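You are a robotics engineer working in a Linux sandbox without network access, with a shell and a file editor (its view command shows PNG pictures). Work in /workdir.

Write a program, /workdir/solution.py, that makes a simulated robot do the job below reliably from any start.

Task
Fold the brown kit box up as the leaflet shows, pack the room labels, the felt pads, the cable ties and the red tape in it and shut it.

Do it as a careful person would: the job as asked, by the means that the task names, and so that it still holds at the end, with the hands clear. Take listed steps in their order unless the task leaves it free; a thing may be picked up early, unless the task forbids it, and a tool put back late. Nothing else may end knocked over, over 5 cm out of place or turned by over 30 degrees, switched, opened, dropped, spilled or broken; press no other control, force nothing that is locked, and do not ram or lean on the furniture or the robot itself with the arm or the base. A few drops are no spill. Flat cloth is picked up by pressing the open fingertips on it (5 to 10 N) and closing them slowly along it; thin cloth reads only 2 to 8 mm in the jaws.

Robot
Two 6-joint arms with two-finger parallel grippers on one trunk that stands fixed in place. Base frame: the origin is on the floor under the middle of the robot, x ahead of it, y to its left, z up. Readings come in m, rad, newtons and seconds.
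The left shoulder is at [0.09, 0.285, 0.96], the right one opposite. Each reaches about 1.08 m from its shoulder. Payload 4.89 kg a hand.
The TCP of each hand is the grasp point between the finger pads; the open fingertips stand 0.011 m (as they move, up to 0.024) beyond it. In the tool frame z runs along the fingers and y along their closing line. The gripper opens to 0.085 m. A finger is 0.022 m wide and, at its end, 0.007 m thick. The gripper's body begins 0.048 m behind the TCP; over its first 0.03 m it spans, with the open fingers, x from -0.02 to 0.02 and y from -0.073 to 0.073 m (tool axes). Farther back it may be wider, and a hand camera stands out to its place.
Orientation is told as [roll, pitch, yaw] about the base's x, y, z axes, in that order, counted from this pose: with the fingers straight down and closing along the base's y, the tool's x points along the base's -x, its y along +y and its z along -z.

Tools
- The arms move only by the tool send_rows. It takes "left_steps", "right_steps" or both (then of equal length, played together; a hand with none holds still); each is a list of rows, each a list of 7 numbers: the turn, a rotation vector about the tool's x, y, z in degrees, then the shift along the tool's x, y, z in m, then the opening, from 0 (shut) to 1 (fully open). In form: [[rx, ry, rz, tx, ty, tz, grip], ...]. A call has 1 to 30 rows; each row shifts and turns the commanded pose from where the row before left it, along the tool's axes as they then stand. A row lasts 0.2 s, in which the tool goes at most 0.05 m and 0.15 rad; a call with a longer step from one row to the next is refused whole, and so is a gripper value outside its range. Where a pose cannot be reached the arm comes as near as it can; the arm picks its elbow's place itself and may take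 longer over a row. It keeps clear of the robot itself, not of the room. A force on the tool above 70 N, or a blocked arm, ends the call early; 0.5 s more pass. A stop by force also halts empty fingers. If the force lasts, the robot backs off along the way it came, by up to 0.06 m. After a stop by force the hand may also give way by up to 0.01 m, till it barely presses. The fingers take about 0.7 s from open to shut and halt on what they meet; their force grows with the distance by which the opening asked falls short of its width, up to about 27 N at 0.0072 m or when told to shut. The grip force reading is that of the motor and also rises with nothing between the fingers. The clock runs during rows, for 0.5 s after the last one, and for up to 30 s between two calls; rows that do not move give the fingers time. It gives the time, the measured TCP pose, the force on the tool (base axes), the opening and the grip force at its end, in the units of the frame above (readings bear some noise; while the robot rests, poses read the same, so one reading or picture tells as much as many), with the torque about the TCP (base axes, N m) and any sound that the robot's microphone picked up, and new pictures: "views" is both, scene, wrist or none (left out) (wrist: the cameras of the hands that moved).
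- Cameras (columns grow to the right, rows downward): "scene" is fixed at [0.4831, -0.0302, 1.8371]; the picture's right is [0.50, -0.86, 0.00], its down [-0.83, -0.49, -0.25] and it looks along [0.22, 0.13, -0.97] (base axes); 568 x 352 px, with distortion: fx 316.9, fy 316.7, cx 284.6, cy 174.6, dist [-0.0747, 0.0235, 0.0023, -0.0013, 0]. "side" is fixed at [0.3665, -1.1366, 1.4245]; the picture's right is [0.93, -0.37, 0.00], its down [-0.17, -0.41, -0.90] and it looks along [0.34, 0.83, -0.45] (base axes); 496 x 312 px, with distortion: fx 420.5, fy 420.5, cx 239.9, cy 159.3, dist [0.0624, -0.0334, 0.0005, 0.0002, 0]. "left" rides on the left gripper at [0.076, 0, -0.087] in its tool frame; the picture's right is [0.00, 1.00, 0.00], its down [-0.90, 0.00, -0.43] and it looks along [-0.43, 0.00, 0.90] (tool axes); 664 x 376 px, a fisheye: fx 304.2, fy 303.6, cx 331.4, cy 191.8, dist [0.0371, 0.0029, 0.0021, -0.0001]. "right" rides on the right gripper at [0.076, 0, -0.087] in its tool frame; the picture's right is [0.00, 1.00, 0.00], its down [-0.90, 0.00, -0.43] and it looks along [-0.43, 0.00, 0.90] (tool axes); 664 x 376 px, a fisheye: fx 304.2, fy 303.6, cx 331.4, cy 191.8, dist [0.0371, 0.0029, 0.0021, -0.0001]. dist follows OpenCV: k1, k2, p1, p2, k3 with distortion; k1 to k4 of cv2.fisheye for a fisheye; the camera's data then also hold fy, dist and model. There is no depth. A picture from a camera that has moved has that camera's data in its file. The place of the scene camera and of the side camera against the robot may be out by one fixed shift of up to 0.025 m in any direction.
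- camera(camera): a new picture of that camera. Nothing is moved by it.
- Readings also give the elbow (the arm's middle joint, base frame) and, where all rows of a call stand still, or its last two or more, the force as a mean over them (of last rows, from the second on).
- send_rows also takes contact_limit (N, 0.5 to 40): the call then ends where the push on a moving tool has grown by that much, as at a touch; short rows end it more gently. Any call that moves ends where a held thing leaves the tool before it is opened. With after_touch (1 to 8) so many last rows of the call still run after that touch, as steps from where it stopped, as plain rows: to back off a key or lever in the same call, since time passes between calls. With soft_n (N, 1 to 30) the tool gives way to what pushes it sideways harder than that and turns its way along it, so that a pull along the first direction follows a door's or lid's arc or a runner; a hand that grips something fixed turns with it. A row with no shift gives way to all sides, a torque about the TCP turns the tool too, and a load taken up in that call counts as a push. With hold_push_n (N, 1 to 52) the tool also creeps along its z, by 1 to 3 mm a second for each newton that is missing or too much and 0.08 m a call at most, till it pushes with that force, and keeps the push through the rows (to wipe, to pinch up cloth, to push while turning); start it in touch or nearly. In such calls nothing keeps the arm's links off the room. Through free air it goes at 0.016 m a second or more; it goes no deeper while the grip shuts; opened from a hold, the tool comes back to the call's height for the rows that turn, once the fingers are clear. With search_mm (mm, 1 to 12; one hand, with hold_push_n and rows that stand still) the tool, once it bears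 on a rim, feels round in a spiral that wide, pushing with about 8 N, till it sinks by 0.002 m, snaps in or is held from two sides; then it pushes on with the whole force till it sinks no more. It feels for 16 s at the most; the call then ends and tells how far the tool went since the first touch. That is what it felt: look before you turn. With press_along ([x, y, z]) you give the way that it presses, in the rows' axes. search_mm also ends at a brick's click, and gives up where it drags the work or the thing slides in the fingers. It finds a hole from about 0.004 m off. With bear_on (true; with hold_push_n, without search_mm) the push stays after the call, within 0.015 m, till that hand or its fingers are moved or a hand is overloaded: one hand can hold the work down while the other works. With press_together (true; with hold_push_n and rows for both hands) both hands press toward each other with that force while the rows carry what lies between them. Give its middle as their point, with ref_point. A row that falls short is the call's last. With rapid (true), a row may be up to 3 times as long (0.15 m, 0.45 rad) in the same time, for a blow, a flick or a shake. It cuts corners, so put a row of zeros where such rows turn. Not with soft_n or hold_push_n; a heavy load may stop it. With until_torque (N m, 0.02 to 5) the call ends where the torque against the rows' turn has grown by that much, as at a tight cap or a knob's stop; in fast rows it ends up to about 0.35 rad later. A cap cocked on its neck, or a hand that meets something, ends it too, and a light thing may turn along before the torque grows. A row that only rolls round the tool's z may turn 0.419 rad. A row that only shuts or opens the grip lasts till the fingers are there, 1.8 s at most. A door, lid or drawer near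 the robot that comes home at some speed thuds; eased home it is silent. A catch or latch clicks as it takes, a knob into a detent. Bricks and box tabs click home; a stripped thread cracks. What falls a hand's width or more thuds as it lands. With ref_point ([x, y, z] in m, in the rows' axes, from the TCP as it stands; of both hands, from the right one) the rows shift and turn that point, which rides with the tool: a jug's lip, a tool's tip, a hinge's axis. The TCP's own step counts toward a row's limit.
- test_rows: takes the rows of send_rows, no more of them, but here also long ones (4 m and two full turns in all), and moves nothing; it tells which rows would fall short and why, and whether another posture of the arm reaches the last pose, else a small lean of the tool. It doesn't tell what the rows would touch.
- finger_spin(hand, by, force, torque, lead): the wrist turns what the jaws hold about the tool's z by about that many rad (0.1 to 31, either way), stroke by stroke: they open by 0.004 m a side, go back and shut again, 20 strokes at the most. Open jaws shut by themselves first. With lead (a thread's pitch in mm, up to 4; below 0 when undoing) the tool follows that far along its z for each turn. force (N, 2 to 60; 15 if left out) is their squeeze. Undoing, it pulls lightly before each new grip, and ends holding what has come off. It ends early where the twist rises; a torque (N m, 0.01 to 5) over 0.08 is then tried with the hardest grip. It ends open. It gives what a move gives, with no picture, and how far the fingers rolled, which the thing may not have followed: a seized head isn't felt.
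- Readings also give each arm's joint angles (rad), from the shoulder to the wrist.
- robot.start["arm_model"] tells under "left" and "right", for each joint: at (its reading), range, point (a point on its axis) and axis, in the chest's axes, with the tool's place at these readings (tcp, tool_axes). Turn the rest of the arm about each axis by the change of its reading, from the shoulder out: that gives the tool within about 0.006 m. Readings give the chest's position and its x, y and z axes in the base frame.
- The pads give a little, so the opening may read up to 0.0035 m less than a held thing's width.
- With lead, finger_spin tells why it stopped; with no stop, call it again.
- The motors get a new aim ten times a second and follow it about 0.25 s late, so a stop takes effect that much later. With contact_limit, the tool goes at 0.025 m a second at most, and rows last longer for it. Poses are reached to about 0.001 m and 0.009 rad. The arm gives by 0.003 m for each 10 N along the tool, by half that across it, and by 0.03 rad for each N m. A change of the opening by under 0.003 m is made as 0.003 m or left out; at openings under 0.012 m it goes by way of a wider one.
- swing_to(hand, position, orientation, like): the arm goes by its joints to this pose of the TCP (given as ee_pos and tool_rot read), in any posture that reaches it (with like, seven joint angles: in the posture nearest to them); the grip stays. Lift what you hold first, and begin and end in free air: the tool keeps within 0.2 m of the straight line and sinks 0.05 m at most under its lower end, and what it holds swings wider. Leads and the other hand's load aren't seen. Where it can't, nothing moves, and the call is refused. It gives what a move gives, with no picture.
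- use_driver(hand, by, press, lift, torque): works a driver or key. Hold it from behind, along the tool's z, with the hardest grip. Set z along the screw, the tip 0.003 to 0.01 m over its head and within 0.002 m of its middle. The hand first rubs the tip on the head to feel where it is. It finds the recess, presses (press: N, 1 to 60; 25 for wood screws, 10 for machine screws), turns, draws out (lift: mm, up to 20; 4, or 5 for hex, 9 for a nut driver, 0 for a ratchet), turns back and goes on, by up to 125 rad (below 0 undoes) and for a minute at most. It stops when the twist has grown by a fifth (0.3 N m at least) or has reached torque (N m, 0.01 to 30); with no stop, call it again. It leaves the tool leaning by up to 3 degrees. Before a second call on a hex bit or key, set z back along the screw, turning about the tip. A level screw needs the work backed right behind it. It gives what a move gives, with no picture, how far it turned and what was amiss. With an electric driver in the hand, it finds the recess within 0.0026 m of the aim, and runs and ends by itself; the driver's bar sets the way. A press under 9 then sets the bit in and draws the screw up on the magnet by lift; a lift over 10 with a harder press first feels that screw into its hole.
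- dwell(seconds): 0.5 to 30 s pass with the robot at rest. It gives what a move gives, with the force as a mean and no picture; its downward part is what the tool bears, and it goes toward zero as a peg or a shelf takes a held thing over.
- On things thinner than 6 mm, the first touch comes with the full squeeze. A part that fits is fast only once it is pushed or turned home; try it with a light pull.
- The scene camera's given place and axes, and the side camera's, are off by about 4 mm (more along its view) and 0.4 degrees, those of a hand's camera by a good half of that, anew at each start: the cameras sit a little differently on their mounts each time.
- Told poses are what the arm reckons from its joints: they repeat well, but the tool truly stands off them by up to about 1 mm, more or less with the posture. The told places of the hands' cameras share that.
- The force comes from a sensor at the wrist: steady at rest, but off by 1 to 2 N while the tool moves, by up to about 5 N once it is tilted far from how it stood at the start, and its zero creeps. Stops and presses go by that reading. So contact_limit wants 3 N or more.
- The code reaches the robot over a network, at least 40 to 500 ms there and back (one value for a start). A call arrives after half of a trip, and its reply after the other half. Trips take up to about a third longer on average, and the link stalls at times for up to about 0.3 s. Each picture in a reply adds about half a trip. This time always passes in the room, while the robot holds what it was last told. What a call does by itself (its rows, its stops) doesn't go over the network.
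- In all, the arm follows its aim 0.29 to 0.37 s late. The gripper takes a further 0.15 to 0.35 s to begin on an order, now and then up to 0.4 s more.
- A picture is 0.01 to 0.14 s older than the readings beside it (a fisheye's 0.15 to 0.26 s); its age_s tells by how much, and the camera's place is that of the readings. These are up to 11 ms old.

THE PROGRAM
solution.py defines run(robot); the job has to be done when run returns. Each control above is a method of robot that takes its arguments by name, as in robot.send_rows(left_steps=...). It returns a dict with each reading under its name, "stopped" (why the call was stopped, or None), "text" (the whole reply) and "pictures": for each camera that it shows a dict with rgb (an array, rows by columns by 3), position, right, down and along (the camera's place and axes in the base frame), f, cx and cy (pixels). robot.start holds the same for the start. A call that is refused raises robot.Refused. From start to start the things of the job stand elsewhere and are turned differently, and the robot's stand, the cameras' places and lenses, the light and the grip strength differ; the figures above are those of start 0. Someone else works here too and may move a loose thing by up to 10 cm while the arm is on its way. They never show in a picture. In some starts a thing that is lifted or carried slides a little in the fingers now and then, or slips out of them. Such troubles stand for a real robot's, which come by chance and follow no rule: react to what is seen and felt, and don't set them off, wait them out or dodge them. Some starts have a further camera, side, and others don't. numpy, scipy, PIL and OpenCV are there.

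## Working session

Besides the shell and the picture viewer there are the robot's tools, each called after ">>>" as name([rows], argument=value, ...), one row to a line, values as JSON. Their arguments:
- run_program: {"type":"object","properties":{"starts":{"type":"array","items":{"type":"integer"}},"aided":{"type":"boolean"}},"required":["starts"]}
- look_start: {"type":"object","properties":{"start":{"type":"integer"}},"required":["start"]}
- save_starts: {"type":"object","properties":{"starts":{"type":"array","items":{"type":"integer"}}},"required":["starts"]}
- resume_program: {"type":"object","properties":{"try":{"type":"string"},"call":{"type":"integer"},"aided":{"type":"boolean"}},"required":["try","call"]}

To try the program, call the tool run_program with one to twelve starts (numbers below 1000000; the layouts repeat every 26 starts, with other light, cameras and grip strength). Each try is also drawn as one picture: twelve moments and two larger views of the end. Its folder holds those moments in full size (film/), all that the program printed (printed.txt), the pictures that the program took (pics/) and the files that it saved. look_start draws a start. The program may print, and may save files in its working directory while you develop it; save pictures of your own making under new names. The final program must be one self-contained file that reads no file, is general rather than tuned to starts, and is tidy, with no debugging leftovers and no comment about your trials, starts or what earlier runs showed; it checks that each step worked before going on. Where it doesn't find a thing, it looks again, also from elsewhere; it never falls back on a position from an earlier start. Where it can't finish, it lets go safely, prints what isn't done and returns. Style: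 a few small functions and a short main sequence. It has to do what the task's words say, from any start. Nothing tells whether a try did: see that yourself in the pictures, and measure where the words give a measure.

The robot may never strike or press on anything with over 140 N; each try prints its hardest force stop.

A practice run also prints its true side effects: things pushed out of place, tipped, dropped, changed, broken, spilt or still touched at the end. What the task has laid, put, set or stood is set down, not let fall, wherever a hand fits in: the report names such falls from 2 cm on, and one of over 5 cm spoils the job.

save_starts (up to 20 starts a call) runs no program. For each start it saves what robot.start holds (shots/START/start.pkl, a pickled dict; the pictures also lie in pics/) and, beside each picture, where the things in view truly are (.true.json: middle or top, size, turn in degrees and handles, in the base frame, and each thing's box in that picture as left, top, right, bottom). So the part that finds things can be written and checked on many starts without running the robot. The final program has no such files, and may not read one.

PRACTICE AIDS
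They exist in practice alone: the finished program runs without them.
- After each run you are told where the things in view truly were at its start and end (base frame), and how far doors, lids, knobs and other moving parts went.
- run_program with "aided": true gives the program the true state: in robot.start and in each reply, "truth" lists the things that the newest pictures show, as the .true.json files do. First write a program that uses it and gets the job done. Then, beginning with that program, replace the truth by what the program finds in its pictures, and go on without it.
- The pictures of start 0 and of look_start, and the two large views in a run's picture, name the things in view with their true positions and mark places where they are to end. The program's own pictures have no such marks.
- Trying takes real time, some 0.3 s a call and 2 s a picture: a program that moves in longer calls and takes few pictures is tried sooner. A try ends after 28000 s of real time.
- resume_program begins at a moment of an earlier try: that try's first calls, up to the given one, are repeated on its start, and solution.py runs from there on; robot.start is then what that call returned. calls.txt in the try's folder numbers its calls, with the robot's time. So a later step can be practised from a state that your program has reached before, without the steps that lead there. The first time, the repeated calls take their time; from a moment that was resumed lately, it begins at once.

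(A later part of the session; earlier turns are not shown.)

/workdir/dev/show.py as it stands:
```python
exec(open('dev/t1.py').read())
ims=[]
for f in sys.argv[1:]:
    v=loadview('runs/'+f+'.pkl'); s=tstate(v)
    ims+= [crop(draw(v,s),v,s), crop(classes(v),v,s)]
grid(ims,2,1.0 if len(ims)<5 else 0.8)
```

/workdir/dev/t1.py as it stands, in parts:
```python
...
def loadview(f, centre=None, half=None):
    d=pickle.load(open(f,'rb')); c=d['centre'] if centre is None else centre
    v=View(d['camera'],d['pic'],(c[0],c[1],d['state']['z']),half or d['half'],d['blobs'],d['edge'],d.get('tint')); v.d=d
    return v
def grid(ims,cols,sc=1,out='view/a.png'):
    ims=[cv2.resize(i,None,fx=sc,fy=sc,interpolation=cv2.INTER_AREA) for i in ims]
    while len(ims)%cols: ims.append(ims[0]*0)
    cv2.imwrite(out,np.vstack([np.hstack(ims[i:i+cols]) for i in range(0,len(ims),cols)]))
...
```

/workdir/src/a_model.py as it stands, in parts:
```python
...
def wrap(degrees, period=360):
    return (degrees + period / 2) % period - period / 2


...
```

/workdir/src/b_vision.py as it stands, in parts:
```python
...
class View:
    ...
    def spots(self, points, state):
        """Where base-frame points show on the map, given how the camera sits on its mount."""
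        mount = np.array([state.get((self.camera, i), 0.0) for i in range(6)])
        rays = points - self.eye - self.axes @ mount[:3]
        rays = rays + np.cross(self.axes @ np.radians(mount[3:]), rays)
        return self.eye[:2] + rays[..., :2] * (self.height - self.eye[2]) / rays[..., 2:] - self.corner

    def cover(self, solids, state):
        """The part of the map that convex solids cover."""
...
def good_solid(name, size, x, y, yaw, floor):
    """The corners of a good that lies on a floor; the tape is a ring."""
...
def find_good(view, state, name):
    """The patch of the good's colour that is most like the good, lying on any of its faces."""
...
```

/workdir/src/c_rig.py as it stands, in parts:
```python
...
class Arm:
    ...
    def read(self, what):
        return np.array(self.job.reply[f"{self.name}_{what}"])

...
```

```bash
cd /workdir && dev/mv 054_start3 215 272 'BW|LID|FLAP|LW|RW' | grep -v 'look\|bear_down' | cut -c1-150;  dev/mv 054_start3 313 360 'BW|LID|FLAP|LW|RW' | cut -c1-150; dev/mk
```

```text
c215 t625 r take:841 e [0 2 1] F [-2.1 4.4 5.2] w3.1 g18 H36 K2 426,-389,741 -155.0 0 FLAP=88
c216 t629 r swing_wall:934 e [-1 0 3] F [0.8 -1.2 5.3] w3.1 g19 H36 K2 427,-389,741 -156.0 0 BW=78 FLAP=-3 LID=16
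c217 t633 r swing_wall:934 e [-1 1 6] F [-5.4 2.4 16.6] w3.1 g20 H36 K2 427,-389,741 -156.0 0 FLAP=88
c218 t636 l leave:527 e [-1 1 1] F [0. -0.7 -0.1] w0.0 g20 K2 427,-389,742 -155.0 0 FLAP=88
c219 t641 l hold:707 e [0 0 0] F [-0.6 -0.8 0.5] w0.0 g20 K2 427,-389,742 -155.0 0 FLAP=88
c220 t643 l hold:708 e [0 0 0] F [-0.8 -0.6 0.7] w0.0 g19 K2 427,-389,742 -155.0 0 FLAP=88
c221 t645 l hold:710 e [0 0 0] F [-0.1 -0.6 2.5] w0.0 g20 K2 427,-389,742 -155.0 0 FLAP=89
c225 t653 r raise_back_wall:1007 e [0 0 6] F [-0.6 -0.1 0.3] w55.6 g0 H35 K2 427,-389,742 -155.0 0 FLAP=52
c228 t662 r lift:803 e [0 0 0] F [-1.1 -0.1 1.7] w85.3 g0 H35 K2 427,-389,742 -155.0 0 FLAP=52
c229 t667 r lift:807 e [4 0 3] F [8.4 2. 6.6] w85.5 g0 H35 K2 427,-389,742 -156.0 0 FLAP=52 LW=55
c230 t671 r push_over:825 e [1 0 2] F [-0.1 0. 5.7] w35.1 g0 H35 K2 427,-389,742 -156.0 0 FLAP=52 LW=151
c232 t685 r push_over:830 e [0 0 0] F [-0.5 0. 0.5] w34.8 g0 H35 K2 427,-389,742 -156.0 0 FLAP=52 LW=90
c235 t695 r lift:803 e [0 0 0] F [-0.5 -0.9 1.7] w85.3 g0 H35 K2 427,-389,742 -156.0 0 FLAP=52 LW=90
c236 t700 r lift:807 e [-3 -3 3] F [-9.5 -5.2 7.8] w85.5 g0 H35 K2 427,-389,742 -155.0 0 RW=55 FLAP=52 LW=90
c237 t705 r push_over:825 e [0 -1 1] F [-1. -0.2 5.5] w35.6 g1 H35 K2 427,-389,742 -155.0 0 RW=151 FLAP=52 LW=90
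c239 t718 r push_over:830 e [0 0 0] F [-0.3 -0.2 0.7] w35.1 g0 H35 K2 427,-389,742 -155.0 0 RW=91 FLAP=52 LW=90
c242 t726 r slide_under:812 e [0 0 1] F [-0.8 -0.4 1.4] w85.3 g0 H34 K2 427,-389,742 -155.0 0 RW=91 FLAP=52 LW=90
c243 t729 r slide_under:814 e [0 0 0] F [-0.6 -2. 0.5] w85.3 g0 H35 K2 427,-389,742 -155.0 0 RW=91 FLAP=68 LW=90
c244 t734 r push_over:825 e [0 -1 0] F [0.9 -3. 1.8] w72.8 g2 H35 K2 427,-389,742 -155.0 0 RW=91 FLAP=103 LW=90
c245 t736 r push_over:830 e [0 0 0] F [-0.5 -0.1 0.7] w60.8 g0 H35 K2 427,-389,742 -155.0 0 RW=91 FLAP=57 LW=90
c248 t742 l leave:527 e [0 0 0] F [-0.5 -1. 0.2] w0.0 g19 K2 426,-388,741 -155.0 0 RW=91 FLAP=57 LW=90
c249 t748 l park:645 e [0 0 0] F [-0.1 -0.8 -0.1] w0.0 g19 K2 426,-388,741 -155.0 0 RW=91 FLAP=57 LW=90
c250 t754 r carry_box:740 e [0 0 1] F [-0.9 -0.7 1. ] w70.7 g0 K2 426,-388,741 -155.0 0 RW=91 FLAP=57 LW=90
c251 t756 r carry_box:741 e [-1 1 0] F [0. 0. 1.3] w39.5 g0 K2 426,-388,741 -155.0 0 RW=91 FLAP=57 LW=90
c252 t758 r carry_box:742 e [-1 1 1] F [-0.4 -0.1 1.2] w2.9 g19 K2 427,-387,742 -155.0 0 RW=91 FLAP=57 LW=90
c254 t768 r carry_box:747 e [0 1 0] F [-1.1 -0.8 1.7] w2.9 g19 K2 52,-483,742 135.0 0 RW=91 FLAP=57 LW=90
c255 t770 r carry_box:748 e [-1 1 -1] F [-0.4 -0.1 0.8] w60.3 g0 K2 52,-483,741 135.0 0 RW=91 FLAP=57 LW=90
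c260 t782 l grab_front_wall:1035 e [0 0 -1] F [-0.4 -0.6 0.5] w40.0 g0 K2 52,-483,741 135.0 0 RW=90 FLAP=57 LW=90
c261 t786 l grab_front_wall:1036 e [0 0 0] F [0.2 -0.8 1.1] w9.6 g24 K2 519,-484,742 135.0 0 RW=90 FLAP=57 LW=90
c262 t791 r open_lid:1060 e [0 1 0] F [-0.2 -2.4 0.1] w0.0 g18 K2 519,-484,742 135.0 0 RW=90 FLAP=57 LW=90
c263 t794 r open_lid:1061 e [-1 0 0] F [-1.3 -2.7 0.1] w0.0 g19 K2 519,-484,742 135.0 0 RW=90 FLAP=57 LW=90
c264 t798 r open_lid:1064 e [-1 1 -1] F [-1.6 -3.3 1. ] w0.0 g14 K2 519,-484,742 135.0 0 RW=90 FLAP=57 LID=37 LW=90
c266 t811 r open_lid:1066 e [0 0 0] F [0.2 -2.1 0.3] w0.0 g18 K2 519,-484,742 135.0 0 RW=90 FLAP=57 LID=18 LW=90
c267 t813 l release_front_wall:1041 e [0 0 0] F [0.2 -0.2 0.4] w28.3 g0 K2 519,-483,741 135.0 0 RW=90 FLAP=57 LID=18 LW=90
c268 t815 l release_front_wall:1042 e [0 -1 -1] F [-0.1 -0.2 0.9] w28.3 g0 K2 519,-483,741 135.0 0 RW=90 FLAP=57 LID=18 LW=90
c269 t819 l park:645 e [-1 0 0] F [0.1 -0.5 0. ] w0.0 g19 K2 519,-483,741 135.0 0 BW=42 RW=90 FLAP=57 LID=18 LW=90
c272 t828 r hover:1201 e [-1 0 0] F [-0.7 -0.6 1.2] w69.2 g0 K2 519,-483,741 135.0 0 BW=42 RW=90 FLAP=57 LID=18 LW=90
c313 t935 r look:634 e [0 0 0] F [-0.7 -0.4 1.6] w0.0 g20 K2 519,-484,741 135.0 0 BW=38 RW=90 FLAP=57 LID=17 LW=90
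c315 t942 r bring_lid_over:1084 e [1 -2 1] F [-0.2 -2.9 0.4] w85.3 g0 K2 519,-484,741 135.0 0 BW=38 RW=90 FLAP=57 LID=17 LW=90
c316 t946 l grab_front_wall:1035 e [0 0 0] F [0.1 -0.9 0.9] w40.0 g0 K2 519,-484,741 135.0 0 BW=38 RW=90 FLAP=57 LID=17 LW=90
c317 t949 l grab_front_wall:1036 e [0 0 0] F [0.1 -0.1 1. ] w9.6 g24 K2 519,-485,742 135.0 0 BW=38 RW=90 FLAP=57 LID=16 LW=90
c318 t951 r bring_lid_over:1086 e [0 1 0] F [-0.9 -3.4 0.2] w85.3 g0 K2 518,-485,742 135.0 0 BW=38 RW=90 FLAP=57 LID=16 LW=90
c319 t955 r bring_lid_over:1089 e [1 -1 1] F [-0.7 -4.5 3.5] w85.5 g0 K2 519,-484,741 135.0 0 BW=90 RW=110 FLAP=57 LID=61 LW=90
c320 t957 l release_front_wall:1041 e [0 0 -1] F [0. 0.9 0.6] w28.3 g0 K2 519,-484,741 135.0 0 BW=90 RW=113 FLAP=57 LID=61 LW=90
c321 t959 l release_front_wall:1042 e [0 0 -1] F [0. -0.4 0.9] w28.3 g0 K2 519,-484,741 135.0 0 BW=90 RW=91 FLAP=57 LID=61 LW=90
c322 t964 l tuck_flap:1106 e [0 0 0] F [-0.9 -0.2 0.6] w0.0 g19 K2 52,-484,741 135.0 0 BW=90 RW=91 FLAP=57 LID=61 LW=90
c323 t965 l tuck_flap:1107 e [0 0 0] F [0. -0.5 0.6] w0.0 g19 K2 52,-483,741 135.0 0 BW=90 RW=91 FLAP=57 LID=61 LW=90
c324 t967 l tuck_flap:1109 e [1 -1 0] F [-0.2 -0.9 1.2] w0.0 g20 K2 52,-483,741 135.0 0 BW=90 RW=91 FLAP=57 LID=61 LW=90
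c325 t969 l tuck_flap:1109 e [0 0 0] F [0.7 -0.8 1.8] w0.0 g19 K2 519,-483,741 135.0 0 BW=88 RW=91 FLAP=66 LID=65 LW=90
c326 t971 l tuck_flap:1109 e [1 0 1] F [0.3 1.2 2.6] w0.0 g20 K2 519,-484,741 135.0 0 BW=87 RW=91 FLAP=78 LID=66 LW=90
c327 t972 l tuck_flap:1109 e [1 0 1] F [1.4 1.3 2.6] w0.0 g19 K2 519,-484,741 135.0 0 BW=87 RW=91 FLAP=90 LID=66 LW=90
c328 t974 l tuck_flap:1109 e [1 1 1] F [2.3 0.7 2.3] w0.0 g19 K2 519,-483,741 135.0 0 BW=87 RW=91 FLAP=97 LID=68 LW=90
c329 t975 l tuck_flap:1109 e [1 0 1] F [0.7 1.8 2.5] w0.0 g20 K2 519,-484,741 135.0 0 BW=87 RW=91 FLAP=98 LID=73 LW=90
c330 t977 l tuck_flap:1109 e [1 0 0] F [2. 0.5 1.6] w0.0 g14 K2 519,-484,741 135.0 0 BW=87 RW=91 FLAP=99 LID=77 LW=90
c331 t979 l tuck_flap:1109 e [1 0 0] F [2.1 1. 2. ] w0.0 g14 K2 519,-484,741 135.0 0 BW=87 RW=91 FLAP=99 LID=80 LW=90
c332 t982 r tuck_flap:1110 e [0 -1 2] F [-3.5 -4.6 4.6] w85.5 g0 K2 52,-484,741 135.0 0 BW=87 RW=90 FLAP=97 LID=84 LW=90
c333 t983 l tuck_flap:1111 e [0 0 0] F [0. -0.7 0.3] w0.0 g19 K2 52,-483,741 135.0 0 BW=87 RW=90 FLAP=92 LID=85 LW=90
c334 t986 l press_lid:1115 e [0 -1 0] F [0.2 0.1 0.8] w0.0 g20 K2 52,-483,741 135.0 0 BW=87 RW=90 FLAP=92 LID=85 LW=90
c335 t988 l press_lid:1116 e [0 0 0] F [-0.1 -0.2 0.9] w0.0 g20 K2 52,-483,741 135.0 0 BW=87 RW=90 FLAP=92 LID=85 LW=90
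c336 t990 l press_lid:1118 e [1 0 1] F [0.5 -0.1 2. ] w0.0 g20 K2 52,-483,741 135.0 0 BW=88 RW=90 FLAP=89 LID=90 LW=90
c337 t992 l press_lid:1120 e [1 0 1] F [0.2 0.5 2.2] w0.0 g19 K2 52,-483,741 135.0 0 BW=88 RW=90 FLAP=88 LID=92 LW=90
c338 t994 l press_lid:1120 e [1 0 3] F [-0.2 1. 5.4] w0.0 g20 K2 52,-483,741 135.0 0 BW=88 RW=90 FLAP=88 LID=92 LW=90
c339 t996 l press_lid:1120 e [0 0 6] F [-1.3 2.3 9.5] w0.0 g19 K2 52,-483,741 135.0 0 BW=88 RW=90 FLAP=87 LID=92 LW=90
c340 t997 l press_lid:1120 e [0 0 8] F [-1.8 3.1 13. ] w0.0 g20 K2 52,-483,741 135.0 0 BW=88 RW=90 FLAP=87 LID=92 LW=90
c341 t999 l press_lid:1120 e [0 0 11] F [-2.7 3.8 17.1] w0.0 g20 K2 52,-483,741 135.0 0 BW=88 RW=90 FLAP=86 LID=93 LW=90
c342 t1001 l press_lid:1120 e [0 0 14] F [-3.4 4.3 20.2] w0.0 g20 K2 52,-483,741 135.0 0 BW=88 RW=90 FLAP=86 LID=93 LW=90
c343 t1002 l press_lid:1120 e [0 0 17] F [-4. 2.9 25.1] w0.0 g19 K2 52,-483,741 135.0 0 BW=88 RW=90 FLAP=86 LID=93 LW=90
c344 t1004 l press_lid:1120 e [0 0 20] F [-4.9 3.7 29.7] w0.0 g19 K2 52,-483,741 135.0 0 BW=88 RW=90 FLAP=86 LID=93 LW=90
c346 t1017 l press_lid:1124 e [0 0 1] F [0. -0.2 0.7] w0.0 g19 K2 521,-483,741 135.0 0 BW=88 RW=90 FLAP=86 LID=93 LW=90
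c347 t1020 r shut_lid:1146 e [1 0 0] F [0.1 -1. 0.5] w85.3 g0 K2 521,-483,741 135.0 0 BW=88 RW=90 FLAP=86 LID=93 LW=90
c348 t1024 r park:645 e [0 1 0] F [0. -0.1 1. ] w0.0 g20 K2 521,-483,741 135.0 0 BW=88 RW=90 FLAP=86 LID=93 LW=90
c349 t1028 l look:634 e [0 0 1] F [0.4 -0.4 0.6] w0.0 g19 K2 521,-483,741 135.0 0 BW=88 RW=90 FLAP=86 LID=93 LW=90
```

>>> run_program(starts=[24,29,50,135,136,137], aided=true)

```text
start 24: the program ran to its end; ended at 990 s after 354 calls; force stops 0; side effects: none; picture: runs/055_start24/film.png
truly, at the start (base frame, m): brown kit box middle [0.464, -0.622, 0.741], turned 123.0 degrees; room labels middle [0.81, -0.403, 0.753], turned -127.0 degrees; brown kit box inside top [0.463, -0.623, 0.743], turned 123.0 degrees; felt pads middle [0.724, -0.402, 0.754], turned -135.0 degrees; cable ties middle [0.652, -0.289, 0.753], turned -128.0 degrees; red tape middle [0.719, -0.313, 0.753], turned -130.0 degrees; brown kit box right front ear middle [0.49, -0.457, 0.741], turned to -0.0 degrees (shut 90.0, open 0.0); brown kit box right side middle [0.396, -0.518, 0.741], turned to 0.0 degrees (shut 90.0, open 0.0); brown kit box front wall middle [0.56, -0.56, 0.741], turned to -0.0 degrees (shut 90.0, open 0.0); brown kit box wall top middle [0.585, -0.543, 0.741], turned to -0.0 degrees (shut 90.0, open 0.0); brown kit box inner wall middle [0.611, -0.526, 0.741], turned to -0.0 degrees (shut 90.0, open 0.0); brown kit box right back ear middle [0.302, -0.58, 0.741], turned to 0.0 degrees (shut 90.0, open 0.0); brown kit box back wall middle [0.368, -0.685, 0.741], turned to -0.0 degrees (shut 90.0, open 0.0); brown kit box left front ear middle [0.626, -0.664, 0.741], turned to -0.0 degrees (shut 90.0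, open 0.0); brown kit box left side middle [0.532, -0.726, 0.741], turned to 0.0 degrees (shut 90.0, open 0.0)
truly, at the end (base frame, m): brown kit box middle [0.533, -0.477, 0.741], turned 136.0 degrees; room labels middle [0.485, -0.472, 0.752], turned 136.0 degrees; brown kit box inside top [0.532, -0.478, 0.743], turned 136.0 degrees; felt pads middle [0.543, -0.524, 0.753], turned 136.0 degrees; cable ties middle [0.526, -0.43, 0.752], turned 136.0 degrees; red tape middle [0.582, -0.478, 0.752], turned 171.0 degrees; brown kit box right lid wing middle [0.465, -0.416, 0.774], turned to 90.3 degrees (shut 90.0, open 0.0); brown kit box wall top middle [0.591, -0.417, 0.797], turned to 86.4 degrees (shut 90.0, open 0.0); brown kit box right side middle [0.464, -0.41, 0.769], turned to 89.4 degrees (shut 90.0, open 0.0); brown kit box lid middle [0.528, -0.482, 0.796], turned to 92.7 degrees (shut 90.0, open 0.0); brown kit box right front ear middle [0.543, -0.37, 0.769], turned to 89.6 degrees (shut 90.0, open 0.0); brown kit box lid flap middle [0.586, -0.423, 0.772], turned to 85.8 degrees (shut 90.0, open 0.0); brown kit box inner wall middle [0.589, -0.42, 0.77], turned to 94.0 degrees (shut 90.0, open 0.0); brown kit box front wall middle [0.594, -0.415, 0.769], turned to 89.6 degrees (shut 90.0, open 0.0); brown kit box right back ear middle [0.427, -0.49, 0.769], turned to 89.5 degrees (shut 90.0, open 0.0); brown kit box back wall middle [0.472, -0.54, 0.769], turned to 87.7 degrees (shut 90.0, open 0.0)
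truly, parts that move: brown kit box right front ear turns from 90 (shut) to 0 (open) degrees: -0 at the start, -31.5 to 147.1 on the way, 89.6 at the end; brown kit box right side turns from 90 (shut) to 0 (open) degrees: 0 at the start, 0 to 147.7 on the way, 89.4 at the end; brown kit box front wall turns from 90 (shut) to 0 (open) degrees: -0 at the start, -0.1 to 90.5 on the way, 89.6 at the end; brown kit box wall top turns from 90 (shut) to 0 (open) degrees: -0 at the start, -1.6 to 89.6 on the way, 86.4 at the end; brown kit box inner wall turns from 90 (shut) to 0 (open) degrees: -0 at the start, -0 to 127 on the way, 94 at the end; brown kit box right back ear turns from 90 (shut) to 0 (open) degrees: 0 at the start, -31.4 to 145.4 on the way, 89.5 at the end; brown kit box back wall turns from 90 (shut) to 0 (open) degrees: -0 at the start, -0.7 to 90.4 on the way, 87.7 at the end; brown kit box left front ear turns from 90 (shut) to 0 (open) degrees: -0 at the start, -27.9 to 148.7 on the way, 89.6 at the end
The box is folded, packed and shut.

start 29: the program ran to its end; ended at 1114 s after 428 calls; force stops 0; side effects: none; picture: runs/055_start29/film.png
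truly, at the start (base frame, m): brown kit box middle [0.459, -0.62, 0.741], turned 159.0 degrees; room labels middle [0.696, -0.392, 0.753], turned 145.0 degrees; brown kit box inside top [0.459, -0.622, 0.743], turned 159.0 degrees; felt pads middle [0.694, -0.305, 0.754], turned 137.0 degrees; cable ties middle [0.804, -0.229, 0.753], turned 144.0 degrees; red tape middle [0.782, -0.297, 0.753], turned 142.0 degrees; brown kit box front wall middle [0.5, -0.513, 0.741], turned to -0.0 degrees (shut 90.0, open 0.0); brown kit box wall top middle [0.511, -0.485, 0.741], turned to -0.0 degrees (shut 90.0, open 0.0); brown kit box inner wall middle [0.522, -0.456, 0.741], turned to -0.0 degrees (shut 90.0, open 0.0); brown kit box left front ear middle [0.615, -0.559, 0.741], turned to -0.0 degrees (shut 90.0, open 0.0); brown kit box left side middle [0.575, -0.664, 0.741], turned to 0.0 degrees (shut 90.0, open 0.0); brown kit box right front ear middle [0.384, -0.471, 0.741], turned to -0.0 degrees (shut 90.0, open 0.0); brown kit box right side middle [0.343, -0.576, 0.741], turned to 0.0 degrees (shut 90.0, open 0.0); brown kit box back wall middle [0.419, -0.727, 0.741], turned to -0.0 degrees (shut 90.0, open 0.0); brown kit box left back ear middle [0.535, -0.77, 0.741], turned to 0.0 degrees (shut 90.0, open 0.0); brown kit box right back ear middle [0.303, -0.681, 0.741], turned to 0.0 degrees (shut 90.0, open 0.0)
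truly, at the end (base frame, m): brown kit box middle [0.519, -0.483, 0.741], turned 136.0 degrees; room labels middle [0.47, -0.476, 0.752], turned 136.0 degrees; brown kit box inside top [0.518, -0.484, 0.743], turned 136.0 degrees; felt pads middle [0.529, -0.529, 0.753], turned 136.0 degrees; cable ties middle [0.511, -0.436, 0.752], turned 136.0 degrees; red tape middle [0.565, -0.483, 0.752], turned -44.0 degrees; brown kit box wall top middle [0.578, -0.423, 0.797], turned to 87.2 degrees (shut 90.0, open 0.0); brown kit box right front ear middle [0.529, -0.376, 0.769], turned to 89.6 degrees (shut 90.0, open 0.0); brown kit box inner wall middle [0.575, -0.426, 0.77], turned to 92.1 degrees (shut 90.0, open 0.0); brown kit box right side middle [0.45, -0.415, 0.769], turned to 89.1 degrees (shut 90.0, open 0.0); brown kit box front wall middle [0.58, -0.421, 0.769], turned to 89.5 degrees (shut 90.0, open 0.0); brown kit box right lid wing middle [0.341, -0.533, 0.858], turned to 89.6 degrees (shut 90.0, open 0.0); brown kit box right back ear middle [0.411, -0.497, 0.769], turned to 85.5 degrees (shut 90.0, open 0.0); brown kit box left front ear middle [0.625, -0.47, 0.769], turned to 89.6 degrees (shut 90.0, open 0.0); brown kit box lid middle [0.396, -0.609, 0.843], turned to 16.4 degrees (shut 90.0, open 0.0); brown kit box lid flap middle [0.369, -0.636, 0.931], turned to 57.0 degrees (shut 90.0, open 0.0)
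truly, parts that move: brown kit box front wall turns from 90 (shut) to 0 (open) degrees: -0 at the start, -0.1 to 90.5 on the way, 89.5 at the end; brown kit box wall top turns from 90 (shut) to 0 (open) degrees: -0 at the start, -1.3 to 89.7 on the way, 87.2 at the end; brown kit box inner wall turns from 90 (shut) to 0 (open) degrees: -0 at the start, -0 to 124.4 on the way, 92.1 at the end; brown kit box left front ear turns from 90 (shut) to 0 (open) degrees: -0 at the start, -27.9 to 146.3 on the way, 89.6 at the end; brown kit box left side turns from 90 (shut) to 0 (open) degrees: 0 at the start, 0 to 146.7 on the way, 89.9 at the end; brown kit box right front ear turns from 90 (shut) to 0 (open) degrees: -0 at the start, -29 to 145.7 on the way, 89.6 at the end; brown kit box right side turns from 90 (shut) to 0 (open) degrees: 0 at the start, 0 to 147.2 on the way, 89.1 at the end; brown kit box back wall turns from 90 (shut) to 0 (open) degrees: -0 at the start, -0.4 to 84.5 on the way, 38.6 at the end
pack cable ties: the cable ties can't be seen
pack cable ties: the cable ties can't be seen
pack cable ties: the cable ties can't be seen
pack cable ties: the cable ties can't be seen
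Not done: pack cable ties, and the steps after it.

start 50: the program ran to its end; ended at 1037 s after 369 calls; force stops 0; side effects: none; picture: runs/055_start50/film.png
truly, at the start (base frame, m): brown kit box middle [0.464, -0.622, 0.741], turned 123.0 degrees; room labels middle [0.81, -0.403, 0.753], turned -127.0 degrees; brown kit box inside top [0.463, -0.623, 0.743], turned 123.0 degrees; felt pads middle [0.724, -0.402, 0.754], turned -135.0 degrees; cable ties middle [0.652, -0.289, 0.753], turned -128.0 degrees; red tape middle [0.719, -0.313, 0.753], turned -130.0 degrees; brown kit box right side middle [0.396, -0.518, 0.741], turned to 0.0 degrees (shut 90.0, open 0.0); brown kit box right front ear middle [0.49, -0.457, 0.741], turned to -0.0 degrees (shut 90.0, open 0.0); brown kit box right back ear middle [0.302, -0.58, 0.741], turned to 0.0 degrees (shut 90.0, open 0.0); brown kit box front wall middle [0.56, -0.56, 0.741], turned to -0.0 degrees (shut 90.0, open 0.0); brown kit box back wall middle [0.368, -0.685, 0.741], turned to -0.0 degrees (shut 90.0, open 0.0); brown kit box wall top middle [0.585, -0.543, 0.741], turned to -0.0 degrees (shut 90.0, open 0.0); brown kit box inner wall middle [0.611, -0.526, 0.741], turned to -0.0 degrees (shut 90.0, open 0.0); brown kit box right lid wing middle [0.212, -0.652, 0.741], turned to 0.0 degrees (shut 90.0, open 0.0); brown kit box lid middle [0.277, -0.745, 0.741], turned to -0.0 degrees (shut 90.0, open 0.0); brown kit box left side middle [0.532, -0.726, 0.741], turned to 0.0 degrees (shut 90.0, open 0.0)
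truly, at the end (base frame, m): brown kit box middle [0.527, -0.48, 0.741], turned 136.0 degrees; room labels middle [0.48, -0.474, 0.752], turned 136.0 degrees; brown kit box inside top [0.526, -0.481, 0.743], turned 136.0 degrees; felt pads middle [0.537, -0.526, 0.753], turned 135.0 degrees; cable ties middle [0.52, -0.432, 0.752], turned 135.0 degrees; red tape middle [0.575, -0.48, 0.752], turned 101.0 degrees; brown kit box right lid wing middle [0.459, -0.419, 0.774], turned to 89.9 degrees (shut 90.0, open 0.0); brown kit box wall top middle [0.586, -0.42, 0.797], turned to 87.7 degrees (shut 90.0, open 0.0); brown kit box right side middle [0.458, -0.413, 0.769], turned to 89.4 degrees (shut 90.0, open 0.0); brown kit box lid middle [0.523, -0.485, 0.796], turned to 92.7 degrees (shut 90.0, open 0.0); brown kit box right front ear middle [0.538, -0.373, 0.769], turned to 89.6 degrees (shut 90.0, open 0.0); brown kit box lid flap middle [0.58, -0.426, 0.772], turned to 85.8 degrees (shut 90.0, open 0.0); brown kit box inner wall middle [0.584, -0.423, 0.77], turned to 92.7 degrees (shut 90.0, open 0.0); brown kit box front wall middle [0.588, -0.418, 0.769], turned to 89.5 degrees (shut 90.0, open 0.0); brown kit box right back ear middle [0.421, -0.493, 0.769], turned to 89.5 degrees (shut 90.0, open 0.0); brown kit box back wall middle [0.466, -0.543, 0.769], turned to 87.7 degrees (shut 90.0, open 0.0)
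truly, parts that move: brown kit box right side turns from 90 (shut) to 0 (open) degrees: 0 at the start, 0 to 147.3 on the way, 89.4 at the end; brown kit box right front ear turns from 90 (shut) to 0 (open) degrees: -0 at the start, -29.7 to 146.2 on the way, 89.6 at the end; brown kit box right back ear turns from 90 (shut) to 0 (open) degrees: 0 at the start, -29.6 to 146 on the way, 89.5 at the end; brown kit box front wall turns from 90 (shut) to 0 (open) degrees: -0 at the start, -0.1 to 90.5 on the way, 89.5 at the end; brown kit box back wall turns from 90 (shut) to 0 (open) degrees: -0 at the start, -0.4 to 90.5 on the way, 87.7 at the end; brown kit box wall top turns from 90 (shut) to 0 (open) degrees: -0 at the start, -1.4 to 90.8 on the way, 87.7 at the end; brown kit box inner wall turns from 90 (shut) to 0 (open) degrees: -0 at the start, -0 to 124.5 on the way, 92.7 at the end; brown kit box right lid wing turns from 90 (shut) to 0 (open) degrees: 0 at the start, 0 to 151.8 on the way, 89.9 at the end
The box is folded, packed and shut.

start 135: the program ran to its end; ended at 881 s after 296 calls; force stops 0; side effects: none; picture: runs/055_start135/film.png
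truly, at the start (base frame, m): brown kit box middle [0.816, 0.022, 0.741], turned -174.0 degrees; room labels middle [0.87, 0.344, 0.753], turned -86.0 degrees; brown kit box inside top [0.816, 0.02, 0.743], turned -174.0 degrees; felt pads middle [0.804, 0.287, 0.754], turned -94.0 degrees; cable ties middle [0.676, 0.324, 0.753], turned -87.0 degrees; red tape middle [0.742, 0.351, 0.753], turned -89.0 degrees; brown kit box right back ear middle [0.704, -0.103, 0.741], turned to 0.0 degrees (shut 90.0, open 0.0); brown kit box right side middle [0.692, 0.009, 0.741], turned to 0.0 degrees (shut 90.0, open 0.0); brown kit box right lid wing middle [0.727, -0.216, 0.741], turned to 0.0 degrees (shut 90.0, open 0.0); brown kit box back wall middle [0.828, -0.092, 0.741], turned to -0.0 degrees (shut 90.0, open 0.0); goods tray middle [0.776, 0.317, 0.746], turned -89.0 degrees; brown kit box right front ear middle [0.681, 0.121, 0.741], turned to -0.0 degrees (shut 90.0, open 0.0); brown kit box lid middle [0.839, -0.2, 0.741], turned to 0.0 degrees (shut 90.0, open 0.0); brown kit box front wall middle [0.804, 0.136, 0.741], turned to -0.0 degrees (shut 90.0, open 0.0); brown kit box inner wall middle [0.798, 0.196, 0.741], turned to -0.0 degrees (shut 90.0, open 0.0); brown kit box wall top middle [0.801, 0.166, 0.741], turned to -0.0 degrees (shut 90.0, open 0.0)
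truly, at the end (base frame, m): brown kit box middle [0.711, -0.038, 0.741], turned 179.0 degrees; room labels middle [0.67, -0.068, 0.752], turned 0.0 degrees; brown kit box inside top [0.711, -0.04, 0.743], turned 179.0 degrees; felt pads middle [0.75, -0.066, 0.753], turned -1.0 degrees; cable ties middle [0.672, -0.01, 0.752], turned 0.0 degrees; red tape middle [0.746, -0.009, 0.752], turned 129.0 degrees; brown kit box right lid wing middle [0.619, -0.041, 0.775], turned to 90.1 degrees (shut 90.0, open 0.0); brown kit box wall top middle [0.712, 0.045, 0.797], turned to 88.9 degrees (shut 90.0, open 0.0); brown kit box right side middle [0.614, -0.037, 0.769], turned to 89.3 degrees (shut 90.0, open 0.0); brown kit box lid middle [0.711, -0.045, 0.796], turned to 92.4 degrees (shut 90.0, open 0.0); brown kit box right front ear middle [0.644, 0.046, 0.769], turned to 89.6 degrees (shut 90.0, open 0.0); brown kit box lid flap middle [0.712, 0.037, 0.773], turned to 86.1 degrees (shut 90.0, open 0.0); brown kit box inner wall middle [0.712, 0.042, 0.77], turned to 91.6 degrees (shut 90.0, open 0.0); brown kit box front wall middle [0.712, 0.048, 0.769], turned to 89.5 degrees (shut 90.0, open 0.0); brown kit box right back ear middle [0.642, -0.121, 0.769], turned to 89.5 degrees (shut 90.0, open 0.0); brown kit box back wall middle [0.71, -0.126, 0.769], turned to 87.7 degrees (shut 90.0, open 0.0)
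truly, parts that move: brown kit box right back ear turns from 90 (shut) to 0 (open) degrees: 0 at the start, -27.9 to 146.3 on the way, 89.5 at the end; brown kit box right side turns from 90 (shut) to 0 (open) degrees: 0 at the start, 0 to 146.7 on the way, 89.3 at the end; brown kit box right lid wing turns from 90 (shut) to 0 (open) degrees: 0 at the start, 0 to 151.8 on the way, 90.1 at the end; brown kit box back wall turns from 90 (shut) to 0 (open) degrees: -0 at the start, -0 to 90.5 on the way, 87.7 at the end; brown kit box right front ear turns from 90 (shut) to 0 (open) degrees: -0 at the start, -27.9 to 146.7 on the way, 89.6 at the end; brown kit box lid turns from 90 (shut) to 0 (open) degrees: 0 at the start, -1 to 92.5 on the way, 92.4 at the end; brown kit box front wall turns from 90 (shut) to 0 (open) degrees: -0 at the start, -0.1 to 90.6 on the way, 89.5 at the end; brown kit box inner wall turns from 90 (shut) to 0 (open) degrees: -0 at the start, -0 to 122.7 on the way, 91.6 at the end
The box is folded, packed and shut.

start 136: the program ran to its end; ended at 860 s after 323 calls; force stops 0; side effects: none; picture: runs/055_start136/film.png
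truly, at the start (base frame, m): brown kit box middle [0.823, -0.036, 0.741], turned 156.0 degrees; room labels middle [0.702, 0.484, 0.753], turned 11.0 degrees; brown kit box inside top [0.823, -0.037, 0.743], turned 156.0 degrees; felt pads middle [0.765, 0.425, 0.754], turned 3.0 degrees; cable ties middle [0.743, 0.293, 0.753], turned 10.0 degrees; red tape middle [0.709, 0.356, 0.753], turned 8.0 degrees; brown kit box right back ear middle [0.664, -0.089, 0.741], turned to 0.0 degrees (shut 90.0, open 0.0); brown kit box right lid wing middle [0.628, -0.198, 0.741], turned to 0.0 degrees (shut 90.0, open 0.0); brown kit box right side middle [0.71, 0.014, 0.741], turned to 0.0 degrees (shut 90.0, open 0.0); brown kit box back wall middle [0.777, -0.141, 0.741], turned to -0.0 degrees (shut 90.0, open 0.0); brown kit box lid middle [0.733, -0.24, 0.741], turned to 0.0 degrees (shut 90.0, open 0.0); brown kit box right front ear middle [0.755, 0.117, 0.741], turned to -0.0 degrees (shut 90.0, open 0.0); brown kit box lid flap middle [0.691, -0.336, 0.741], turned to 0.0 degrees (shut 90.0, open 0.0); goods tray middle [0.739, 0.393, 0.746], turned 8.0 degrees; brown kit box left back ear middle [0.892, -0.189, 0.741], turned to 0.0 degrees (shut 90.0, open 0.0); brown kit box front wall middle [0.869, 0.069, 0.741], turned to -0.0 degrees (shut 90.0, open 0.0)
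truly, at the end (base frame, m): brown kit box middle [0.708, -0.044, 0.741], turned 180.0 degrees; room labels middle [0.67, -0.074, 0.752], turned 0.0 degrees; brown kit box inside top [0.708, -0.045, 0.743], turned 180.0 degrees; felt pads middle [0.749, -0.071, 0.753], turned 0.0 degrees; cable ties middle [0.67, -0.017, 0.752], turned 0.0 degrees; red tape middle [0.743, -0.012, 0.752], turned -4.0 degrees; brown kit box right lid wing middle [0.617, -0.047, 0.775], turned to 90.3 degrees (shut 90.0, open 0.0); brown kit box wall top middle [0.709, 0.04, 0.797], turned to 90.2 degrees (shut 90.0, open 0.0); brown kit box right side middle [0.612, -0.043, 0.769], turned to 89.3 degrees (shut 90.0, open 0.0); brown kit box lid middle [0.708, -0.051, 0.796], turned to 92.5 degrees (shut 90.0, open 0.0); brown kit box right front ear middle [0.641, 0.04, 0.769], turned to 89.6 degrees (shut 90.0, open 0.0); brown kit box lid flap middle [0.709, 0.032, 0.773], turned to 86.0 degrees (shut 90.0, open 0.0); brown kit box inner wall middle [0.709, 0.037, 0.769], turned to 90.3 degrees (shut 90.0, open 0.0); brown kit box front wall middle [0.709, 0.043, 0.769], turned to 89.5 degrees (shut 90.0, open 0.0); brown kit box right back ear middle [0.641, -0.127, 0.769], turned to 89.5 degrees (shut 90.0, open 0.0); brown kit box back wall middle [0.708, -0.131, 0.769], turned to 87.7 degrees (shut 90.0, open 0.0)
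truly, parts that move: brown kit box right back ear turns from 90 (shut) to 0 (open) degrees: 0 at the start, -26.2 to 146.6 on the way, 89.5 at the end; brown kit box right lid wing turns from 90 (shut) to 0 (open) degrees: 0 at the start, 0 to 152.2 on the way, 90.3 at the end; brown kit box right side turns from 90 (shut) to 0 (open) degrees: 0 at the start, 0 to 145.7 on the way, 89.3 at the end; brown kit box back wall turns from 90 (shut) to 0 (open) degrees: -0 at the start, -0 to 90.5 on the way, 87.7 at the end; brown kit box lid turns from 90 (shut) to 0 (open) degrees: 0 at the start, -1 to 92.6 on the way, 92.5 at the end; brown kit box right front ear turns from 90 (shut) to 0 (open) degrees: -0 at the start, -26.3 to 148.4 on the way, 89.6 at the end; brown kit box lid flap turns from 90 (shut) to 0 (open) degrees: 0 at the start, -1.7 to 107.5 on the way, 86 at the end; brown kit box left back ear turns from 90 (shut) to 0 (open) degrees: 0 at the start, -25.9 to 146.3 on the way, 89.5 at the end
The box is folded, packed and shut.

start 137: the program ran to its end; ended at 847 s after 294 calls; force stops 0; side effects: none; picture: runs/055_start137/film.png
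truly, at the start (base frame, m): brown kit box middle [0.796, -0.054, 0.741], turned -175.0 degrees; room labels middle [0.878, 0.352, 0.753], turned -88.0 degrees; brown kit box inside top [0.796, -0.056, 0.743], turned -175.0 degrees; felt pads middle [0.81, 0.298, 0.754], turned -96.0 degrees; cable ties middle [0.683, 0.341, 0.753], turned -89.0 degrees; red tape middle [0.751, 0.364, 0.753], turned -91.0 degrees; brown kit box right side middle [0.673, -0.066, 0.741], turned to 0.0 degrees (shut 90.0, open 0.0); brown kit box right front ear middle [0.662, 0.047, 0.741], turned to -0.0 degrees (shut 90.0, open 0.0); brown kit box right back ear middle [0.683, -0.178, 0.741], turned to 0.0 degrees (shut 90.0, open 0.0); goods tray middle [0.783, 0.329, 0.746], turned -91.0 degrees; brown kit box front wall middle [0.786, 0.06, 0.741], turned to -0.0 degrees (shut 90.0, open 0.0); brown kit box wall top middle [0.783, 0.09, 0.741], turned to -0.0 degrees (shut 90.0, open 0.0); brown kit box back wall middle [0.807, -0.168, 0.741], turned to -0.0 degrees (shut 90.0, open 0.0); brown kit box right lid wing middle [0.704, -0.29, 0.741], turned to 0.0 degrees (shut 90.0, open 0.0); brown kit box inner wall middle [0.78, 0.121, 0.741], turned to -0.0 degrees (shut 90.0, open 0.0)
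truly, at the end (base frame, m): brown kit box middle [0.712, -0.038, 0.741], turned 179.0 degrees; room labels middle [0.671, -0.067, 0.752], turned -1.0 degrees; brown kit box inside top [0.712, -0.04, 0.743], turned 179.0 degrees; felt pads middle [0.75, -0.065, 0.753], turned -2.0 degrees; cable ties middle [0.672, -0.009, 0.752], turned -2.0 degrees; red tape middle [0.748, -0.009, 0.752], turned 125.0 degrees; brown kit box right lid wing middle [0.621, -0.04, 0.775], turned to 91.1 degrees (shut 90.0, open 0.0); brown kit box wall top middle [0.714, 0.045, 0.797], turned to 88.6 degrees (shut 90.0, open 0.0); brown kit box right side middle [0.615, -0.036, 0.769], turned to 89.3 degrees (shut 90.0, open 0.0); brown kit box lid middle [0.712, -0.045, 0.796], turned to 92.4 degrees (shut 90.0, open 0.0); brown kit box right front ear middle [0.647, 0.047, 0.769], turned to 89.6 degrees (shut 90.0, open 0.0); brown kit box lid flap middle [0.714, 0.037, 0.773], turned to 86.1 degrees (shut 90.0, open 0.0); brown kit box inner wall middle [0.714, 0.042, 0.77], turned to 91.9 degrees (shut 90.0, open 0.0); brown kit box front wall middle [0.714, 0.049, 0.769], turned to 89.5 degrees (shut 90.0, open 0.0); brown kit box right back ear middle [0.643, -0.12, 0.769], turned to 89.5 degrees (shut 90.0, open 0.0); brown kit box back wall middle [0.71, -0.126, 0.769], turned to 87.7 degrees (shut 90.0, open 0.0)
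truly, parts that move: brown kit box right side turns from 90 (shut) to 0 (open) degrees: 0 at the start, 0 to 146.7 on the way, 89.3 at the end; brown kit box right front ear turns from 90 (shut) to 0 (open) degrees: -0 at the start, -27.9 to 146.6 on the way, 89.6 at the end; brown kit box right back ear turns from 90 (shut) to 0 (open) degrees: 0 at the start, -27.9 to 146.2 on the way, 89.5 at the end; brown kit box front wall turns from 90 (shut) to 0 (open) degrees: -0 at the start, -0.1 to 90.6 on the way, 89.5 at the end; brown kit box wall top turns from 90 (shut) to 0 (open) degrees: -0 at the start, -1.8 to 91.4 on the way, 88.6 at the end; brown kit box back wall turns from 90 (shut) to 0 (open) degrees: -0 at the start, -0.1 to 90.5 on the way, 87.7 at the end; brown kit box right lid wing turns from 90 (shut) to 0 (open) degrees: 0 at the start, 0 to 153.8 on the way, 91.1 at the end; brown kit box inner wall turns from 90 (shut) to 0 (open) degrees: -0 at the start, -0 to 124.3 on the way, 91.9 at the end
The box is folded, packed and shut.
```

```bash
cd /workdir; dev/sm 055; sed -n '/pack felt/,$p' runs/055_start29/log.txt | cut -c1-150 | head -40; ls runs/055_start29/v04*
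```

```text
== runs/055_start135 296 881.2 s camera
   c192 t576 fold_wing right | v27 r  err [ 0.7  5.4 -1. ] FLAP=39/51 RW=100/91
   c199 t610 fold_flap | v28 r  err [0.2 6.9 0.4] FLAP=46/60
== runs/055_start136 323 860.2 s camera
   c192 t537 fold_wing right | v27 r  err [-2.6  3.8 -0.2] FLAP=40/52 RW=92/91 RBE=90/84 LBE=90/84
   c199 t569 fold_flap | v28 r  err [-1.7  3.6 -0.2] FLAP=47/58 RBE=90/84 LBE=90/84
== runs/055_start137 294 847.1 s camera
   c190 t552 fold_wing right | v27 r  err [ 0.7  3.3 -1. ] FLAP=41/52 RW=100/92 RBE=90/84 LBE=90/85
   c197 t585 fold_flap | v28 r  err [-0.1  4.4  0.1] FLAP=48/59 RBE=90/84 LBE=90/85
== runs/055_start24 354 990.3 s camera
   c82 t260 fold_ear right front | v17 l  err [ 1.2 -2.8  0.4] RFE=-2/-15 LFE=-4/-13
== runs/055_start29 428 1113.8 s send_rows
   c234 t671 fold_flap | v33 r  err [-2.3  2.7  0.1] FLAP=50/57
   c296 t851 pack cable ties | TROUBLE c330 Trouble("the cable ties can't be seen")
   c332 t926 pack cable ties | TROUBLE c362 Trouble("the cable ties can't be seen")
   c364 t989 pack cable ties | TROUBLE c394 Trouble("the cable ties can't be seen")
   c396 t1051 pack cable ties | TROUBLE c426 Trouble("the cable ties can't be seen")
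== runs/055_start50 369 1036.4 s camera
   c82 t265 fold_ear right front | v15 l  err [-3.9 -0.6  0.3] RFE=-0/-14 LFE=-2/-13
   c82 t265 fold_ear right front | v16 l  err [ 2.3 -3.   0.4] RFE=-1/-14 LFE=-3/-13
   c82 t265 fold_ear right front | v17 l  err [4.8 1.8 0.1] RFE=-2/-14 LFE=-3/-13
c264 t768 pack felt pads
  v37 felt pads (55, 45, 20) fit 0.97 box [  -2.4 -249.6] [-0.2  0.1] 0.32896108569289595 0
  v38 felt pads (55, 45, 20) fit 0.88 box [-39.4  25.4] [-0.2  1. ] -2.3450814662962784 0
c274 t792 pack red tape
  v39 red tape (54, 54, 19) fit 0.98 box [ -59.4 -317.1] [-0.3  0.9] 89.97135567468138 0
  v40 red tape (54, 54, 19) fit 0.95 box [-33.6 -32.3] [-0.2  0.5] 19.862925543990997 0
c286 t827 pack room labels
  v41 room labels (70, 45, 18) fit 0.97 box [ -64.6 -189. ] [0.2 0.3] 0.5214657930289945 0
  v42 room labels (70, 45, 18) fit 0.94 box [39.1 28.9] [0.  0.2] 0.44511558939097995 0
c296 t851 pack cable ties
  v43 cable ties (80, 30, 18) fit 0.97 box [ -27.2 -381.1] [-0.9  1.3] 0.1525522237504333 0
  TROUBLE c330 Trouble("the cable ties can't be seen")
c332 t926 pack cable ties
  TROUBLE c362 Trouble("the cable ties can't be seen")
c364 t989 pack cable ties
  TROUBLE c394 Trouble("the cable ties can't be seen")
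c396 t1051 pack cable ties
  TROUBLE c426 Trouble("the cable ties can't be seen")
runs/055_start29/v040.pkl
runs/055_start29/v041.pkl
runs/055_start29/v042.pkl
runs/055_start29/v043.pkl
runs/055_start29/v044.pkl
runs/055_start29/v045.pkl
runs/055_start29/v046.pkl
runs/055_start29/v047.pkl
runs/055_start29/v048.pkl
runs/055_start29/v049.pkl
```

```bash
cd /workdir && cat > dev/t44.py <<'E'
exec(open('dev/t1.py').read())
ims=[]
for f in sys.argv[1:]:
    v=loadview('runs/'+f+'.pkl'); t=v.d['truth']['cable ties']; st=v.d['state']
    c=np.array(t['centre'])*1000; p=v.spots(c[None]+[0,0,9],st)[0].astype(int)
    ch=np.ptp(v.rgb,axis=2)
    sl=np.s_[max(p[1]-110,0):p[1]+110,max(p[0]-110,0):p[0]+110]
    mask=v.seen & (abs(wrap(v.hue - 135)) < 30) & (ch > np.maximum(0.06, 0.17 * v.rgb.max(2)))
    a=np.clip(v.rgb[...,::-1]*230,0,255).astype(np.uint8); a[~v.seen]//=2
    ims+=[cv2.resize(a[sl],(440,440)),cv2.resize(cv2.cvtColor(mask[sl].astype(np.uint8)*255,8),(440,440))]
    m=cv2.erode(v.cover([good_solid('cable ties',(80,30,18),*c[:2],t['yaw'],st['z']+3)],st),np.ones((7,7)))>0
    print(f,v.camera,'hue',np.percentile(v.hue[m],[10,50,90]),'chroma',np.percentile(100*ch[m],[10,50,90]),'rgb',np.median(100*v.rgb[m],0), find_good(v,st,'cable ties'), v.tint, v.d['tint'])
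grid(ims,2,0.8)
E
python3 dev/t44.py 055_start29/v044 055_start29/v045 055_start29/v046
```

```text
055_start29/v044 right hue [ 98.5 109.7 122.7] chroma [ 7.7 13.9 22.4] rgb [101.2 112.1  98. ] None 0.04220036 0.058787506
055_start29/v045 right hue [237. 237. 237.] chroma [0.1 0.1 0.1] rgb [1.4 1.4 1.5] None 0.05386078 0.058787506
055_start29/v046 right hue [ 98.  123.9 132.1] chroma [ 9.  15.  18.8] rgb [50.6 65.9 51.7] {'name': 'cable ties', 'fit': np.float64(0.9046194159043283), 'place': array([ 509.9, -435.7,    0. ]), 'yaw': np.float64(138.196353836982), 'size': (80, 30, 18)} 0.05226023 0.058787506
```

View /workdir/view/a.png

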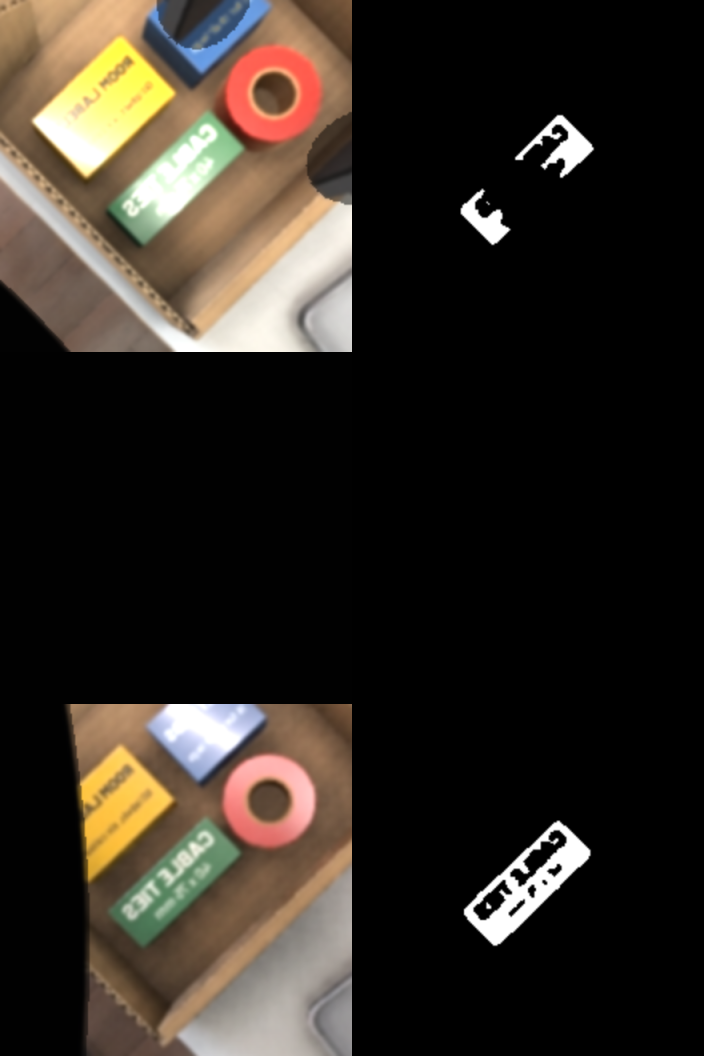

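```bash
cd /workdir && grep -h -A3 'fold_wing right' runs/048_start1{17,20,30,31}/log.txt | cut -c1-120; python3 dev/show.py 055_start135/v026 055_start135/v027
```

```text
c194 t552 fold_wing right
  v26 r  err [0.3 1.3 0.3] FLAP=45/52 RW=94/91 LBE=90/85
c201 t584 fold_flap
  v27 r  err [0.1 1.3 0.4] FLAP=52/57 LBE=90/85
--
c190 t537 fold_wing right
  v26 r  err [1.2 4.4 0.2] FLAP=38/52 RW=93/91
c197 t569 fold_flap
  v27 r  err [1.  4.6 0.3] FLAP=47/58
--
c187 t549 fold_wing right
  v26 r  err [ 0.6  3.7 -0.5] FLAP=40/52 RW=93/91 RBE=90/85
c194 t582 fold_flap
  v27 r  err [ 1.2  4.1 -0.5] FLAP=48/59 RBE=90/85
--
c193 t567 fold_wing right
  v26 r  err [-2.5  1.8  0.2] FLAP=45/52 RW=94/91 LBE=90/83
c200 t599 fold_flap
  v27 r  err [-2.8  1.7  0.2] FLAP=51/58 LBE=90/83
```

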